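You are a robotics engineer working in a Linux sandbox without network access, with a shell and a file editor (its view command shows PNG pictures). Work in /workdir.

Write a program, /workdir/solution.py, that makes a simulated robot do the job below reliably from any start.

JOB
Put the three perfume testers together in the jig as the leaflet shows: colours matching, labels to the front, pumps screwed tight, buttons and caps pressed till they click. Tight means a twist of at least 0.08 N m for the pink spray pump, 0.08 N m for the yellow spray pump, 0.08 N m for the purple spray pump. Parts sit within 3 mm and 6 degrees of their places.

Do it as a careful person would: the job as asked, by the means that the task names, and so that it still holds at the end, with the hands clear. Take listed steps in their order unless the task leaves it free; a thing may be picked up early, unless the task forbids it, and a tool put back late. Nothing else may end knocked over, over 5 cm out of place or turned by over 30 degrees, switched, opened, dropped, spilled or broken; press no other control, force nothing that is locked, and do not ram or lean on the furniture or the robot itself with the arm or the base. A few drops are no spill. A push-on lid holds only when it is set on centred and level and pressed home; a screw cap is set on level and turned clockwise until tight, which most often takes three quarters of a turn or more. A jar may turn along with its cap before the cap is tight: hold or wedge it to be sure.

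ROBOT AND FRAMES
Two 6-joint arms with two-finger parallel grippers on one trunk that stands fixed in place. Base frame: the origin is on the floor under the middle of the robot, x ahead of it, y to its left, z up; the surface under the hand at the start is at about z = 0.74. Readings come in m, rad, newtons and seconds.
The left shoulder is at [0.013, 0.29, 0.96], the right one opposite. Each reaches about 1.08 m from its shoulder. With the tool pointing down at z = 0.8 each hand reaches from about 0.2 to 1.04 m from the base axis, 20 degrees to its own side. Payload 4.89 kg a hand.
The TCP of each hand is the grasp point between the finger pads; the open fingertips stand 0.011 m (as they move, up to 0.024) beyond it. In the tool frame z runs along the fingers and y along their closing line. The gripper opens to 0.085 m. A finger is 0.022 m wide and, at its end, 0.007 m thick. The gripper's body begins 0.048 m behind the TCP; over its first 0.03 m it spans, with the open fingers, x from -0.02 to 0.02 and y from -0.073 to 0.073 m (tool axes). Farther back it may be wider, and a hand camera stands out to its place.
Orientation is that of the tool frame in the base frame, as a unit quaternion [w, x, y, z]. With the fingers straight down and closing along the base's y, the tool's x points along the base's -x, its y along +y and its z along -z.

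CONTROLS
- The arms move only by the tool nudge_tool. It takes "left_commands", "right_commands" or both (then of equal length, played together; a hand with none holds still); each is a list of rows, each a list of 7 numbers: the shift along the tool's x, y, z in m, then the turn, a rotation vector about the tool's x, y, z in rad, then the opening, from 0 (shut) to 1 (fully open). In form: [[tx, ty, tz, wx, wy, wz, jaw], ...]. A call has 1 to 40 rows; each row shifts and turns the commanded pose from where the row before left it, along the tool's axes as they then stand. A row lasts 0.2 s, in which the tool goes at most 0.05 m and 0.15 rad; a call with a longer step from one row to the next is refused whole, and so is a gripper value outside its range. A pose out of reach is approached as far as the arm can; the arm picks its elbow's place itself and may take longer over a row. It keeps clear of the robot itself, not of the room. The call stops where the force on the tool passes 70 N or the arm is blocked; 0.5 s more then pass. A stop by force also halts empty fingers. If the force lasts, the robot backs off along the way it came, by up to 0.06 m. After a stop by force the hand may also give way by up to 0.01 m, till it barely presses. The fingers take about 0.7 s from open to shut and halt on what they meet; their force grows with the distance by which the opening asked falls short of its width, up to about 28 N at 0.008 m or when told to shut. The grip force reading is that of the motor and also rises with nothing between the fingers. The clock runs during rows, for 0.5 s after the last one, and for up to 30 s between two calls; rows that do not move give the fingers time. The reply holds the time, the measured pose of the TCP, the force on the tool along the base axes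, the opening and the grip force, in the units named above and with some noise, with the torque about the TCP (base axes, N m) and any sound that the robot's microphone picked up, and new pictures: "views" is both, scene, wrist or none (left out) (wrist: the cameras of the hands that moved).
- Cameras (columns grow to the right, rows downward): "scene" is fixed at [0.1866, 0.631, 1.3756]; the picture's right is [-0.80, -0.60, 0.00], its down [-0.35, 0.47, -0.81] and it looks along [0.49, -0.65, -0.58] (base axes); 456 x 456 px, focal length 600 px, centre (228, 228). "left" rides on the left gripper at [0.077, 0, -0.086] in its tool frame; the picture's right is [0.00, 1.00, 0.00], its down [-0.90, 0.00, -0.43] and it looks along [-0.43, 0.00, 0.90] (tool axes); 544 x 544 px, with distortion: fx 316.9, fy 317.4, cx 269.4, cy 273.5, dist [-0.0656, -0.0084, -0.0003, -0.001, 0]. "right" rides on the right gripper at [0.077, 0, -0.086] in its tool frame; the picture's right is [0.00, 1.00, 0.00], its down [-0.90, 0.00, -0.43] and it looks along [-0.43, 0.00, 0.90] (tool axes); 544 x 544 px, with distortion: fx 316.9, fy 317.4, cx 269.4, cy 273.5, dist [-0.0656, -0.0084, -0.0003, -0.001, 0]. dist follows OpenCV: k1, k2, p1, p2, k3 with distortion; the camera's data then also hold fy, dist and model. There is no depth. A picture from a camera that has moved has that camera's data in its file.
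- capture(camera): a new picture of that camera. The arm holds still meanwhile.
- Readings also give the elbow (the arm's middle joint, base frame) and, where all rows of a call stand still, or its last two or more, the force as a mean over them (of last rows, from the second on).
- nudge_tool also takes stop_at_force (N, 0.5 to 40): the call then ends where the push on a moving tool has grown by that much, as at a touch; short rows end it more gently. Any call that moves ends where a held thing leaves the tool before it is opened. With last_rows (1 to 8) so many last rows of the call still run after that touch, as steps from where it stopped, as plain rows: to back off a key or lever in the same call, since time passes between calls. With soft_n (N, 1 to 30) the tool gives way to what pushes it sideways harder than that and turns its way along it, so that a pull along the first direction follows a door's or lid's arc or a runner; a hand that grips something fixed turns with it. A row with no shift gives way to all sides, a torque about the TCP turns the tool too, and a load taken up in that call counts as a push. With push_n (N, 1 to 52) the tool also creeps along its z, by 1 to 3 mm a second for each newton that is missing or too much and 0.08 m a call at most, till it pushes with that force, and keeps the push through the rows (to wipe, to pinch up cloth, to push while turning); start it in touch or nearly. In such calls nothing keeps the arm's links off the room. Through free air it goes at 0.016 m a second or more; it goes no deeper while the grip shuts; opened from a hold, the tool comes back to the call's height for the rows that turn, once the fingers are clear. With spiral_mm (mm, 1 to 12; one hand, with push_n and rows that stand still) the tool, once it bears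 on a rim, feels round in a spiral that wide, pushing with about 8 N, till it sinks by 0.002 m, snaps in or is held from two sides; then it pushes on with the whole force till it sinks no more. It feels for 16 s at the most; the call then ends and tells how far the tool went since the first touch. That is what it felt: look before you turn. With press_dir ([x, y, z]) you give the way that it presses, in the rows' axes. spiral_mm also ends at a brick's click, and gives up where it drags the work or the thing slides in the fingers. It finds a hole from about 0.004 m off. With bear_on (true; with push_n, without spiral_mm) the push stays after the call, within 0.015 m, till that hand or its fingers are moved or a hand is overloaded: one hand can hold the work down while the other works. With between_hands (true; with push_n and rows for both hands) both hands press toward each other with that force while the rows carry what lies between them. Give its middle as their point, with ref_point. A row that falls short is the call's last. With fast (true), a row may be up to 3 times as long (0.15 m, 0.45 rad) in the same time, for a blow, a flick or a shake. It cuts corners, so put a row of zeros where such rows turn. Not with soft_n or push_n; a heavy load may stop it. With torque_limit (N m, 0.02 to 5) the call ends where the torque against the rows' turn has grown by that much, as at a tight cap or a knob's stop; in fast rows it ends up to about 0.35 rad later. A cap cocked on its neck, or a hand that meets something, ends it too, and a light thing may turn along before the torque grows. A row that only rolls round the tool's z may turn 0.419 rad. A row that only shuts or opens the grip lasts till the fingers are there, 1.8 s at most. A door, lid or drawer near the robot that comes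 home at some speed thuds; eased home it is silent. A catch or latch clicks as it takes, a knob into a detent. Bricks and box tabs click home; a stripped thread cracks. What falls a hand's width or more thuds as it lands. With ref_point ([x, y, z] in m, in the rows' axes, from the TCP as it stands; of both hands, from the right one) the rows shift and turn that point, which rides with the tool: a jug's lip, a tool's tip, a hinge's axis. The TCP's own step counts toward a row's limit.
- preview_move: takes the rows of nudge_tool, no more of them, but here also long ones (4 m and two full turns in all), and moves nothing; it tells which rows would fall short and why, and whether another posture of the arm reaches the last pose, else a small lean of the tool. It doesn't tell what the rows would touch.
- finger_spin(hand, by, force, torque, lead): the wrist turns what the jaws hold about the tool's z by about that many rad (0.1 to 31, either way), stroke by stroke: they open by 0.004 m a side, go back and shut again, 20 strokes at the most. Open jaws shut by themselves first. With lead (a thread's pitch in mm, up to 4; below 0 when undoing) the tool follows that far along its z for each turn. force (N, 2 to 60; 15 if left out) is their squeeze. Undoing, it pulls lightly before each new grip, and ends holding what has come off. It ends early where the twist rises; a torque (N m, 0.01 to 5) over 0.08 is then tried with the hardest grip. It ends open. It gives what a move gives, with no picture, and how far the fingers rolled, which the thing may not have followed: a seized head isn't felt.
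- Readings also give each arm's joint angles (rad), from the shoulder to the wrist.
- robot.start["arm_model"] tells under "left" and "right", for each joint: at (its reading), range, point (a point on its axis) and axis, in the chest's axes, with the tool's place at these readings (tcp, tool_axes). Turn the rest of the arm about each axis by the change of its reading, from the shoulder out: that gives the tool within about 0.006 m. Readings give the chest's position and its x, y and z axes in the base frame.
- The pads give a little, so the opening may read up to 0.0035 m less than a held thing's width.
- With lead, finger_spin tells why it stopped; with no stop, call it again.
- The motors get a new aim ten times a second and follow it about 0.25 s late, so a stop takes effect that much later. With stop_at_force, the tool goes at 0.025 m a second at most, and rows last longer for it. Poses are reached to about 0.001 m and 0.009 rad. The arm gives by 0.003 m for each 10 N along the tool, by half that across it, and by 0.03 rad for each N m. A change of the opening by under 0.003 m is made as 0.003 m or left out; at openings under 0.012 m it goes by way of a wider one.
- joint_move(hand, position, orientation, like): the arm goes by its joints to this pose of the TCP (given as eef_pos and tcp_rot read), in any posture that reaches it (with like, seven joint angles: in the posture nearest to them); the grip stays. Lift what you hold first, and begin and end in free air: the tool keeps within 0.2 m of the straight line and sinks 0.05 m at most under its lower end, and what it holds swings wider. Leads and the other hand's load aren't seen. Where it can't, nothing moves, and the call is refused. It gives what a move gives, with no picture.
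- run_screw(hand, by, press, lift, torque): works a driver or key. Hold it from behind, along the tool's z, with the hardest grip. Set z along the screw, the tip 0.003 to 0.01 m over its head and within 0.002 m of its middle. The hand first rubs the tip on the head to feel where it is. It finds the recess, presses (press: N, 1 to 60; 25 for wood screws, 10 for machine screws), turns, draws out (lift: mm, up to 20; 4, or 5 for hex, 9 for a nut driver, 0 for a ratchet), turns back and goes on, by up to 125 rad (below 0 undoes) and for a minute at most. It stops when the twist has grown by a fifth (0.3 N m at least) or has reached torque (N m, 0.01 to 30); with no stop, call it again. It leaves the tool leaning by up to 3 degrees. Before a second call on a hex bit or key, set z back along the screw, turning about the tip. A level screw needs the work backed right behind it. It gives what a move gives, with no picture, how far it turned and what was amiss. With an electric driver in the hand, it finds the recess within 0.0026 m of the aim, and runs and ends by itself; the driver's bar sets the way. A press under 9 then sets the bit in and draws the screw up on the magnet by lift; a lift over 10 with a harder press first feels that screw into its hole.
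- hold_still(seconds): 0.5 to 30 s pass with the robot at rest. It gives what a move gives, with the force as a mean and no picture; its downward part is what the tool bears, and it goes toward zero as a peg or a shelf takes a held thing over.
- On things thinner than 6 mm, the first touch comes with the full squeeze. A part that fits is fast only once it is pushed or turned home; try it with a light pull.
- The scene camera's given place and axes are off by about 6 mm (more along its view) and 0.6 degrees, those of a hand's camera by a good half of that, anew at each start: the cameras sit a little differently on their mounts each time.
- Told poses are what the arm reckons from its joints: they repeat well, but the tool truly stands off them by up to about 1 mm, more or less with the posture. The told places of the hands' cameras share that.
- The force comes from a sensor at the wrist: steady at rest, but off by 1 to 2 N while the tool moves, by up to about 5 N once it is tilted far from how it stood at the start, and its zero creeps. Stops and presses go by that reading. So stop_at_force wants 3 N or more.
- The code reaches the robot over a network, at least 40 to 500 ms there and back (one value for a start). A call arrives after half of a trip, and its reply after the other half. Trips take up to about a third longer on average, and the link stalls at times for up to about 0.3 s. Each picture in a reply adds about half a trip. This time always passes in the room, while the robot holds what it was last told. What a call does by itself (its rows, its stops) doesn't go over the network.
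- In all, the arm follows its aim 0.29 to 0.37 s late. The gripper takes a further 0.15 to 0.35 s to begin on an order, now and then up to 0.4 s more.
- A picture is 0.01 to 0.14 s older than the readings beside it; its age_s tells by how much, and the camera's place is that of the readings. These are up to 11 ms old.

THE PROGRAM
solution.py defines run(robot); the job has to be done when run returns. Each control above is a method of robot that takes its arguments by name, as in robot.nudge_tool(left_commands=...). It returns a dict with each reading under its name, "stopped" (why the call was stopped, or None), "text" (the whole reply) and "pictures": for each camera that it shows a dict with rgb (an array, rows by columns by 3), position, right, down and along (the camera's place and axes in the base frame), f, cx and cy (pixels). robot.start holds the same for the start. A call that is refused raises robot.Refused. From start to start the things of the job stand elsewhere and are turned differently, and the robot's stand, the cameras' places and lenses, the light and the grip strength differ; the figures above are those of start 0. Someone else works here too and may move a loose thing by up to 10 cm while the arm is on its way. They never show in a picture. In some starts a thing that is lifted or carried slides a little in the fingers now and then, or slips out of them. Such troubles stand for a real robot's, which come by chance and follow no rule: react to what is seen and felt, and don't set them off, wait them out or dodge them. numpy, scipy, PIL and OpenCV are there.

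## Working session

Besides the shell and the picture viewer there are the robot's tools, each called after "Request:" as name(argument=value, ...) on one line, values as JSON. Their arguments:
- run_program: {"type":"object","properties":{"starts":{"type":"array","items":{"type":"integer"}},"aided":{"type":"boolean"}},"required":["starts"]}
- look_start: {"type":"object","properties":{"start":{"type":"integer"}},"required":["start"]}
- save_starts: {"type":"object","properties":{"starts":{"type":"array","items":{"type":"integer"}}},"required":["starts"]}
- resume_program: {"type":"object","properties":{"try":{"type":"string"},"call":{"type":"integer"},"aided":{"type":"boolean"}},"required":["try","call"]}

Start 0 reads:
time_s: 0.0
left_eef_pos: [0.5516, 0.1002, 1.0546]
left_tcp_rot: [0.0, 0.0, 1.0, 0.0]
left_wrist_force: [0.0, 0.0, 0.0]
left_ft_torque: [0.0, 0.0, 0.0]
left_finger_gap: 0.0853
left_finger_force: 0.0
left_joint angles: [0.346, 0.206, 0.0, 1.569, 1.775, 1.571, 0.346]
left_elbow: [0.139, 0.3839, 1.3759]
right_eef_pos: [0.5552, -0.3725, 0.9921]
right_tcp_rot: [0.0, 0.0, 1.0, 0.0]
right_wrist_force: [0.0, 0.0, 0.0]
right_ft_torque: [0.0, 0.0, 0.0]
right_finger_gap: 0.0853
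right_finger_force: 0.0
right_joint angles: [-0.178, 0.04, 0.0, 1.925, 1.965, 1.571, -0.178]
right_elbow: [0.0779, -0.4159, 1.385]
chest position: [-0.0002, 0.0001, 0.9599]
chest axes: [[1.0, 0.0, 0.0], [0.0, 1.0, 0.0], [0.0, 0.0, 1.0]]
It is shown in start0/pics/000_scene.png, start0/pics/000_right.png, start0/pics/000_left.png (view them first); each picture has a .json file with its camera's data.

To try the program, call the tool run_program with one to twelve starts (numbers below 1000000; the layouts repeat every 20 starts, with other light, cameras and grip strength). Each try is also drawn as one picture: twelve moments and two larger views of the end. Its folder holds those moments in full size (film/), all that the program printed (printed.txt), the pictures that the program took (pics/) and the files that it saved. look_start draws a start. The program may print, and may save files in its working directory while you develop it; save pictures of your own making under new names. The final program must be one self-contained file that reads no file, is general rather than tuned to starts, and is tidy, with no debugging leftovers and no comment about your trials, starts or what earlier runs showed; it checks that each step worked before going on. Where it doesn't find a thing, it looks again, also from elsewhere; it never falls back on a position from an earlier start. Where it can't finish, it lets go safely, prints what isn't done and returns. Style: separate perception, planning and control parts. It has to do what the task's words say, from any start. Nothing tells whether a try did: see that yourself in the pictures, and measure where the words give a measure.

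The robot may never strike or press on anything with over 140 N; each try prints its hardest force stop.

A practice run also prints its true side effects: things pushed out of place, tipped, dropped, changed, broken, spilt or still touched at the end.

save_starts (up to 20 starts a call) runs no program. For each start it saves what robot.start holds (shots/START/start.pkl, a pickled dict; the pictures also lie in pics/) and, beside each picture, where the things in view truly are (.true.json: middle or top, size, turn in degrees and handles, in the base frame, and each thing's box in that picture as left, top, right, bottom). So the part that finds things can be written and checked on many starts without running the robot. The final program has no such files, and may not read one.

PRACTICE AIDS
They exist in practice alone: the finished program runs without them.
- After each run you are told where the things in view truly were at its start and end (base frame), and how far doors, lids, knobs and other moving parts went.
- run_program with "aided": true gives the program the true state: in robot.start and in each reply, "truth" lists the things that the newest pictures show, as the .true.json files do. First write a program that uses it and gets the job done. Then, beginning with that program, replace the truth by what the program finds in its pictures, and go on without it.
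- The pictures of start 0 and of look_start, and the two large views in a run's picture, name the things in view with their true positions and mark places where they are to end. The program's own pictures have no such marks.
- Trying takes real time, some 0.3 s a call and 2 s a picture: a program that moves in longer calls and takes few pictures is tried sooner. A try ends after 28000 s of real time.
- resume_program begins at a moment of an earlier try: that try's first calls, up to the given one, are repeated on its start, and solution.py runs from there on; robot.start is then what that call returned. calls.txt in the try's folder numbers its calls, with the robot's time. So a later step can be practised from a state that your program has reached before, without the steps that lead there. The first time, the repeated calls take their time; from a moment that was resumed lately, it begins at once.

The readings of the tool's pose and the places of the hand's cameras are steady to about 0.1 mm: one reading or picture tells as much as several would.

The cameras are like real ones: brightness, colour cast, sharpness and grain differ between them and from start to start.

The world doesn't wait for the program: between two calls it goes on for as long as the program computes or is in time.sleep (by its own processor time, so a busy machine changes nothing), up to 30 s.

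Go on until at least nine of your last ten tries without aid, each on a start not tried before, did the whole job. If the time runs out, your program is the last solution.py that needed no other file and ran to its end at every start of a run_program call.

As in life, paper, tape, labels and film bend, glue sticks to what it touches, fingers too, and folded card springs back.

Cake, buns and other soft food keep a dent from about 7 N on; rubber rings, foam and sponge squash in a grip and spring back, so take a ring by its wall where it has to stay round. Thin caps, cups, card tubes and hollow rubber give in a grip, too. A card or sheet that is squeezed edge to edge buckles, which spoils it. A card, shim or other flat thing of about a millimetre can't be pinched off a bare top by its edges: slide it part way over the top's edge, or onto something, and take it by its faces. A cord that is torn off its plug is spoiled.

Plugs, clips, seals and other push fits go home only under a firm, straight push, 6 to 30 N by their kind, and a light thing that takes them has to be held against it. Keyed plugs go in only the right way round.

```bash
cd /workdir; ls -laR . | head -50; cat start0/pics/*.json; python3 --version; nproc; free -g
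```

```text
.:
total 16
drwxr-xr-x  4 agent agent 4096 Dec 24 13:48 .
drwxr-xr-x 22 root  root  4096 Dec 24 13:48 ..
drwxr-xr-x  2 agent agent 4096 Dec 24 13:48 pics
drwxr-xr-x  3 agent agent 4096 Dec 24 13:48 start0

./pics:
total 8
drwxr-xr-x 2 agent agent 4096 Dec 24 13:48 .
drwxr-xr-x 4 agent agent 4096 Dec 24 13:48 ..

./start0:
total 12
drwxr-xr-x 3 agent agent 4096 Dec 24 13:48 .
drwxr-xr-x 4 agent agent 4096 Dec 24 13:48 ..
drwxr-xr-x 2 agent agent 4096 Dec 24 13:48 pics

./start0/pics:
total 1120
drwxr-xr-x 2 agent agent   4096 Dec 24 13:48 .
drwxr-xr-x 3 agent agent   4096 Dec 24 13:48 ..
-rw-r--r-- 1 agent agent    276 Jan  1  1970 000_left.json
-rw-r--r-- 1 agent agent 441170 Jan  1  1970 000_left.png
-rw-r--r-- 1 agent agent    277 Jan  1  1970 000_right.json
-rw-r--r-- 1 agent agent 352272 Jan  1  1970 000_right.png
-rw-r--r-- 1 agent agent    195 Jan  1  1970 000_scene.json
-rw-r--r-- 1 agent agent 323932 Jan  1  1970 000_scene.png
{"position": [0.4741, 0.1002, 1.1395], "right": [-0.0013, 1.0, -0.001], "down": [0.9027, 0.0016, 0.4302], "along": [0.4302, -0.0003, -0.9027], "f": 316.9, "cx": 269.4, "cy": 273.5, "fy": 317.4, "dist": [-0.0656, -0.0084, -0.0003, -0.001, 0], "model": "radial", "age_s": 0.111}{"position": [0.4786, -0.3725, 1.0782], "right": [-0.0019, 1.0, -0.0004], "down": [0.9026, 0.0018, 0.4305], "along": [0.4305, 0.0006, -0.9026], "f": 316.9, "cx": 269.4, "cy": 273.5, "fy": 317.4, "dist": [-0.0656, -0.0084, -0.0003, -0.001, 0], "model": "radial", "age_s": 0.109}{"position": [0.1866, 0.631, 1.3756], "right": [-0.8014, -0.5981, 0.0], "down": [-0.3499, 0.4688, -0.8111], "along": [0.4851, -0.65, -0.585], "f": 599.6, "cx": 228.0, "cy": 228.0, "age_s": 0.103}Python 3.13.15
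2
               total        used        free      shared  buff/cache   available
Mem:               3           0           3           0           0           3
Swap:              0           0           0
```

View /workdir/start0/pics/000_scene.png

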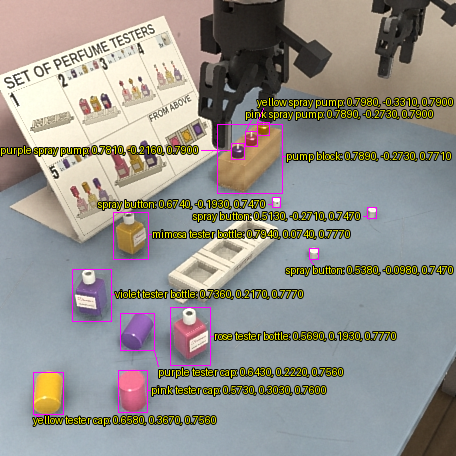

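View /workdir/start0/pics/000_right.png

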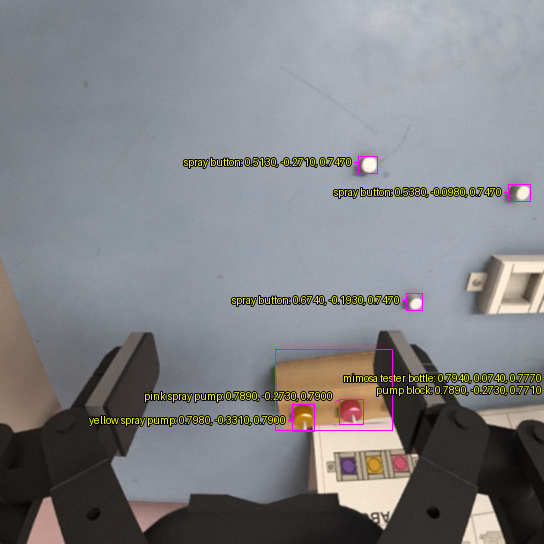

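View /workdir/start0/pics/000_left.png

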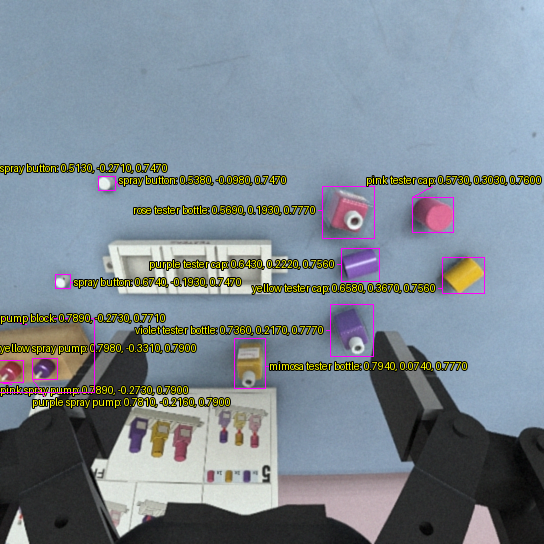

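Request:
save_starts(starts=[0,1,2,3,4,5,6,7,8,9,10,11,12,13,14,15,16,17,18,19])

```text
shots/0: start.pkl, pics/000_scene.true.json, pics/000_right.true.json, pics/000_left.true.json
shots/1: start.pkl, pics/000_scene.true.json, pics/000_right.true.json, pics/000_left.true.json
shots/2: start.pkl, pics/000_scene.true.json, pics/000_right.true.json, pics/000_left.true.json
shots/3: start.pkl, pics/000_scene.true.json, pics/000_right.true.json, pics/000_left.true.json
shots/4: start.pkl, pics/000_scene.true.json, pics/000_right.true.json, pics/000_left.true.json
shots/5: start.pkl, pics/000_scene.true.json, pics/000_right.true.json, pics/000_left.true.json
shots/6: start.pkl, pics/000_scene.true.json, pics/000_right.true.json, pics/000_left.true.json
shots/7: start.pkl, pics/000_scene.true.json, pics/000_right.true.json, pics/000_left.true.json
shots/8: start.pkl, pics/000_scene.true.json, pics/000_right.true.json, pics/000_left.true.json
shots/9: start.pkl, pics/000_scene.true.json, pics/000_right.true.json, pics/000_left.true.json
shots/10: start.pkl, pics/000_scene.true.json, pics/000_right.true.json, pics/000_left.true.json
shots/11: start.pkl, pics/000_scene.true.json, pics/000_right.true.json, pics/000_left.true.json
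shots/12: start.pkl, pics/000_scene.true.json, pics/000_right.true.json, pics/000_left.true.json
shots/13: start.pkl, pics/000_scene.true.json, pics/000_right.true.json, pics/000_left.true.json
shots/14: start.pkl, pics/000_scene.true.json, pics/000_right.true.json, pics/000_left.true.json
shots/15: start.pkl, pics/000_scene.true.json, pics/000_right.true.json, pics/000_left.true.json
shots/16: start.pkl, pics/000_scene.true.json, pics/000_right.true.json, pics/000_left.true.json
shots/17: start.pkl, pics/000_scene.true.json, pics/000_right.true.json, pics/000_left.true.json
shots/18: start.pkl, pics/000_scene.true.json, pics/000_right.true.json, pics/000_left.true.json
shots/19: start.pkl, pics/000_scene.true.json, pics/000_right.true.json, pics/000_left.true.json
```

```bash
cd /workdir; ls -R shots/0; cat shots/0/pics/000_scene.true.json; echo; cat shots/0/pics/000_left.true.json; python3 -c "
import pickle
d=pickle.load(open('shots/0/start.pkl','rb'))
for k,v in d.items():
    if k=='pictures':
        for c,p in v.items(): print(c,{a:(b if a!='rgb' else b.shape) for a,b in p.items()})
    else: print(k,':',v)
"; pip list 2>/dev/null
```

```text
shots/0:
pics
start.pkl

shots/0/pics:
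000_left.json
000_left.png
000_left.true.json
000_right.json
000_right.png
000_right.true.json
000_scene.json
000_scene.png
000_scene.true.json
{"time_s": 0.0, "things": [{"name": "rose tester bottle", "centre": [0.569, 0.193, 0.777], "size": [0.04, 0.04, 0.074], "yaw": -105.0, "tilt": 0, "foot_top_z": [0.74, 0.814], "box": [170, 307, 210, 365]}, {"name": "mimosa tester bottle", "centre": [0.794, 0.074, 0.777], "size": [0.04, 0.04, 0.074], "yaw": -87.0, "tilt": 0, "foot_top_z": [0.74, 0.814], "box": [113, 212, 148, 259]}, {"name": "violet tester bottle", "centre": [0.736, 0.217, 0.777], "size": [0.04, 0.04, 0.074], "yaw": -156.0, "tilt": 0, "foot_top_z": [0.74, 0.814], "box": [72, 269, 111, 321]}, {"name": "pink spray pump", "centre": [0.789, -0.273, 0.79], "size": [0.025, 0.025, 0.076], "yaw": -82.0, "tilt": 0, "foot_top_z": [0.752, 0.828], "box": [245, 131, 257, 146]}, {"name": "spray button", "centre": [0.538, -0.098, 0.747], "size": [0.015, 0.015, 0.014], "yaw": -96.0, "tilt": 0, "foot_top_z": [0.74, 0.754], "box": [309, 248, 318, 259]}, {"name": "pink tester cap", "centre": [0.573, 0.303, 0.76], "size": [0.033, 0.033, 0.041], "yaw": -112.0, "tilt": 0, "foot_top_z": [0.74, 0.781], "box": [118, 370, 147, 412]}, {"name": "yellow spray pump", "centre": [0.798, -0.331, 0.79], "size": [0.025, 0.025, 0.076], "yaw": -82.0, "tilt": 0, "foot_top_z": [0.752, 0.828], "box": [257, 122, 269, 135]}, {"name": "spray button", "centre": [0.674, -0.193, 0.747], "size": [0.015, 0.015, 0.014], "yaw": -133.0, "tilt": 0, "foot_top_z": [0.74, 0.754], "box": [272, 197, 280, 207]}, {"name": "yellow tester cap", "centre": [0.658, 0.367, 0.756], "size": [0.033, 0.033, 0.041], "yaw": -44.0, "tilt": 90, "foot_top_z": [0.74, 0.773], "box": [33, 372, 63, 414]}, {"name": "purple spray pump", "centre":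 [0.781, -0.216, 0.79], "size": [0.025, 0.025, 0.076], "yaw": -82.0, "tilt": 0, "foot_top_z": [0.752, 0.828], "box": [231, 143, 244, 159]}, {"name": "spray button", "centre": [0.513, -0.271, 0.747], "size": [0.015, 0.015, 0.014], "yaw": -86.0, "tilt": 0, "foot_top_z": [0.74, 0.754], "box": [367, 207, 376, 218]}, {"name": "purple tester cap", "centre": [0.643, 0.222, 0.756], "size": [0.033, 0.033, 0.041], "yaw": -71.0, "tilt": 90, "foot_top_z": [0.74, 0.773], "box": [120, 313, 154, 350]}, {"name": "pump block", "centre": [0.789, -0.273, 0.771], "size": [0.174, 0.06, 0.062], "yaw": -82.0, "tilt": 0, "foot_top_z": [0.74, 0.802], "box": [217, 124, 282, 193]}]}
{"time_s": 0.0, "things": [{"name": "rose tester bottle", "centre": [0.569, 0.193, 0.777], "size": [0.04, 0.04, 0.074], "yaw": -105.0, "tilt": 0, "foot_top_z": [0.74, 0.814], "box": [322, 186, 374, 238]}, {"name": "mimosa tester bottle", "centre": [0.794, 0.074, 0.777], "size": [0.04, 0.04, 0.074], "yaw": -87.0, "tilt": 0, "foot_top_z": [0.74, 0.814], "box": [234, 338, 265, 388]}, {"name": "violet tester bottle", "centre": [0.736, 0.217, 0.777], "size": [0.04, 0.04, 0.074], "yaw": -156.0, "tilt": 0, "foot_top_z": [0.74, 0.814], "box": [330, 304, 373, 356]}, {"name": "pink spray pump", "centre": [0.789, -0.273, 0.79], "size": [0.025, 0.025, 0.076], "yaw": -82.0, "tilt": 0, "foot_top_z": [0.752, 0.828], "box": [-1, 360, 23, 382]}, {"name": "spray button", "centre": [0.538, -0.098, 0.747], "size": [0.015, 0.015, 0.014], "yaw": -96.0, "tilt": 0, "foot_top_z": [0.74, 0.754], "box": [98, 176, 115, 190]}, {"name": "pink tester cap", "centre": [0.573, 0.303, 0.76], "size": [0.033, 0.033, 0.041], "yaw": -112.0, "tilt": 0, "foot_top_z": [0.74, 0.781], "box": [412, 197, 453, 232]}, {"name": "yellow spray pump", "centre": [0.798,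 -0.331, 0.79], "size": [0.025, 0.025, 0.076], "yaw": -82.0, "tilt": 0, "foot_top_z": [0.752, 0.828], "box": [-31, 363, -8, 385]}, {"name": "spray button", "centre": [0.674, -0.193, 0.747], "size": [0.015, 0.015, 0.014], "yaw": -133.0, "tilt": 0, "foot_top_z": [0.74, 0.754], "box": [55, 274, 70, 288]}, {"name": "yellow tester cap", "centre": [0.658, 0.367, 0.756], "size": [0.033, 0.033, 0.041], "yaw": -44.0, "tilt": 90, "foot_top_z": [0.74, 0.773], "box": [442, 257, 484, 293]}, {"name": "purple spray pump", "centre": [0.781, -0.216, 0.79], "size": [0.025, 0.025, 0.076], "yaw": -82.0, "tilt": 0, "foot_top_z": [0.752, 0.828], "box": [32, 358, 57, 379]}, {"name": "spray button", "centre": [0.513, -0.271, 0.747], "size": [0.015, 0.015, 0.014], "yaw": -86.0, "tilt": 0, "foot_top_z": [0.74, 0.754], "box": [-33, 161, -14, 175]}, {"name": "purple tester cap", "centre": [0.643, 0.222, 0.756], "size": [0.033, 0.033, 0.041], "yaw": -71.0, "tilt": 90, "foot_top_z": [0.74, 0.773], "box": [341, 248, 379, 281]}, {"name": "pump block", "centre": [0.789, -0.273, 0.771], "size": [0.174, 0.06, 0.062], "yaw": -82.0, "tilt": 0, "foot_top_z": [0.74, 0.802], "box": [-42, 318, 94, 392]}]}stopped : None
text : time_s: 0.0
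left_eef_pos: [0.5516, 0.1002, 1.0546]
left_tcp_rot: [0.0, 0.0, 1.0, 0.0]
left_wrist_force: [0.0, 0.0, 0.0]
left_ft_torque: [0.0, 0.0, 0.0]
left_finger_gap: 0.0853
left_finger_force: 0.0
left_joint angles: [0.346, 0.206, 0.0, 1.569, 1.775, 1.571, 0.346]
left_elbow: [0.139, 0.3839, 1.3759]
right_eef_pos: [0.5552, -0.3725, 0.9921]
right_tcp_rot: [0.0, 0.0, 1.0, 0.0]
right_wrist_force: [0.0, 0.0, 0.0]
right_ft_torque: [0.0, 0.0, 0.0]
right_finger_gap: 0.0853
right_finger_force: 0.0
right_joint angles: [-0.178, 0.04, 0.0, 1.925, 1.965, 1.571, -0.178]
right_elbow: [0.0779, -0.4159, 1.385]
chest position: [-0.0002, 0.0001, 0.9599]
chest axes: [[1.0, 0.0, 0.0], [0.0, 1.0, 0.0], [0.0, 0.0, 1.0]]
time_s : 0.0
left_eef_pos : [0.5516, 0.1002, 1.0546]
left_tcp_rot : [0.0, 0.0, 1.0, 0.0]
left_wrist_force : [0.0, 0.0, 0.0]
left_ft_torque : [0.0, 0.0, 0.0]
left_finger_gap : 0.0853
left_finger_force : 0.0
left_joint angles : [0.346, 0.206, 0.0, 1.569, 1.775, 1.571, 0.346]
left_elbow : [0.139, 0.3839, 1.3759]
right_eef_pos : [0.5552, -0.3725, 0.9921]
right_tcp_rot : [0.0, 0.0, 1.0, 0.0]
right_wrist_force : [0.0, 0.0, 0.0]
right_ft_torque : [0.0, 0.0, 0.0]
right_finger_gap : 0.0853
right_finger_force : 0.0
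right_joint angles : [-0.178, 0.04, 0.0, 1.925, 1.965, 1.571, -0.178]
right_elbow : [0.0779, -0.4159, 1.385]
chest position : [-0.0002, 0.0001, 0.9599]
chest axes : [[1.0, 0.0, 0.0], [0.0, 1.0, 0.0], [0.0, 0.0, 1.0]]
scene {'position': array([0.1866, 0.631 , 1.3756]), 'right': array([-0.8014, -0.5981,  0.    ]), 'down': array([-0.3499,  0.4688, -0.8111]), 'along': array([ 0.4851, -0.65  , -0.585 ]), 'f': 599.6, 'cx': 228.0, 'cy': 228.0, 'age_s': 0.103, 'rgb': (456, 456, 3)}
right {'position': array([ 0.4786, -0.3725,  1.0782]), 'right': array([-1.9e-03,  1.0e+00, -4.0e-04]), 'down': array([0.9026, 0.0018, 0.4305]), 'along': array([ 4.305e-01,  6.000e-04, -9.026e-01]), 'f': 316.9, 'cx': 269.4, 'cy': 273.5, 'fy': 317.4, 'dist': array([-0.0656, -0.0084, -0.0003, -0.001 ,  0.    ]), 'model': 'radial', 'age_s': 0.109, 'rgb': (544, 544, 3)}
left {'position': array([0.4741, 0.1002, 1.1395]), 'right': array([-0.0013,  1.    , -0.001 ]), 'down': array([0.9027, 0.0016, 0.4302]), 'along': array([ 4.302e-01, -3.000e-04, -9.027e-01]), 'f': 316.9, 'cx': 269.4, 'cy': 273.5, 'fy': 317.4, 'dist': array([-0.0656, -0.0084, -0.0003, -0.001 ,  0.    ]), 'model': 'radial', 'age_s': 0.111, 'rgb': (544, 544, 3)}
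arm_model : {'left': {'at': [0.3461, 0.20612, 0.0, 1.5687, 1.775, 1.57045, 0.3461], 'range': [[-2.96706, 2.96706], [-1.65806, 1.95477], [0.0, 0.0], [0.03491, 2.86234], [-1.15192, 4.76475], [-2.96706, 2.96706], [-3.05433, 3.05433]], 'point': [[0.06, 0.42, 0.0], [0.0132, 0.2902, 0.0], [0.0132, 0.2902, 0.0], [0.1395, 0.3839, 0.416], [0.5006, 0.2536, 0.3365], [0.4575, 0.1342, 0.3365], [0.5515, 0.1002, 0.2365]], 'axis': [[0.0, 0.0, -1.0], [0.3393, 0.9407, 0.0], [0.0, 0.0, 0.0], [0.3393, 0.9407, 0.0], [-0.3393, -0.9407, 0.0], [0.9407, -0.3393, 0.0001], [0.0001, 0.0004, 1.0]], 'slides': [False, False, False, False, False, False, False], 'tcp': [0.5515, 0.1002, 0.0945], 'tool_axes': [[-1.0, 0.0001, 0.0001], [0.0001, 1.0, -0.0004], [-0.0001, -0.0004, -1.0]]}, 'right': {'at': [-0.17733, 0.04049, 0.0, 1.92457, 1.96507, 1.57062, -0.17802], 'range': [[-2.96706, 2.96706], [-1.65806, 1.95477], [0.0, 0.0], [0.03491, 2.86234], [-1.15192, 4.76475], [-2.96706, 2.96706], [-3.05433, 3.05433]], 'point': [[0.06, -0.42, 0.0], [0.0844, -0.2842, 0.0], [0.0844, -0.2842, 0.0], [0.0782, -0.4162, 0.4246], [0.4344, -0.48, 0.274], [0.4568, -0.355, 0.274], [0.5553, -0.3726, 0.174]], 'axis': [[0.0, 0.0, 1.0], [0.1764, 0.9843, 0.0], [0.0, 0.0, 0.0], [0.1764, 0.9843, 0.0], [-0.1764, -0.9843, 0.0], [-0.9843, 0.1764, 0.0001], [0.0, 0.0003, -1.0]], 'slides': [False, False, False, False, False, False, False], 'tcp': [0.5553, -0.3726, 0.032], 'tool_axes': [[-1.0, -0.0006, 0.0], [-0.0006, 1.0, 0.0003], [0.0, 0.0003, -1.0]]}}
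```

```bash
cd /workdir; python3 -c "
import numpy, scipy, cv2, PIL; print(numpy.__version__, scipy.__version__, cv2.__version__, PIL.__version__)
"; python3 -c "import matplotlib; print(matplotlib.__version__)"; python3 -c "import torch"; python3 -c "import sklearn"; which gcc g++; mkdir -p v; cat > mont.py <<'E'
import cv2, numpy as np, sys
def mont(ims, cols, out, scale=1):
    h=max(i.shape[0] for i in ims); w=max(i.shape[1] for i in ims)
    rows=(len(ims)+cols-1)//cols
    M=np.zeros((rows*h,cols*w,3),np.uint8)
    for k,i in enumerate(ims):
        M[k//cols*h:k//cols*h+i.shape[0],k%cols*w:k%cols*w+i.shape[1]]=i
    if scale!=1: M=cv2.resize(M,None,fx=scale,fy=scale,interpolation=cv2.INTER_CUBIC if scale>1 else cv2.INTER_AREA)
    cv2.imwrite(out,M)
if __name__=='__main__':
    mont([cv2.imread(f) for f in sys.argv[4:]],int(sys.argv[2]),sys.argv[1],float(sys.argv[3]))
E
python3 mont.py v/a.png 4 1 $(for i in 0 1 2 3 4 5 6 7 8 9 10 11; do echo shots/$i/pics/000_scene.png; done)
python3 mont.py v/b.png 4 1 $(for i in 12 13 14 15 16 17 18 19; do echo shots/$i/pics/000_scene.png; done)
python3 - <<'E'
import cv2
im=cv2.imread('shots/0/pics/000_scene.png')
cv2.imwrite('v/c.png',cv2.resize(im[0:260,0:260],None,fx=4.5,fy=4.5,interpolation=cv2.INTER_CUBIC))
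E
```

```text
2.3.5 1.16.1 4.12.0 12.3.0Traceback (most recent call last):
  File "<string>", line 1, in <module>
    import matplotlib; print(matplotlib.__version__)
    ^^^^^^^^^^^^^^^^^
ModuleNotFoundError: No module named 'matplotlib'
Traceback (most recent call last):
  File "<string>", line 1, in <module>
    import torch
ModuleNotFoundError: No module named 'torch'
Traceback (most recent call last):
  File "<string>", line 1, in <module>
    import sklearn
ModuleNotFoundError: No module named 'sklearn'
which: no gcc in (/usr/local/sbin:/usr/local/bin:/usr/sbin:/usr/bin:/sbin:/bin)
which: no g++ in (/usr/local/sbin:/usr/local/bin:/usr/sbin:/usr/bin:/sbin:/bin)
```

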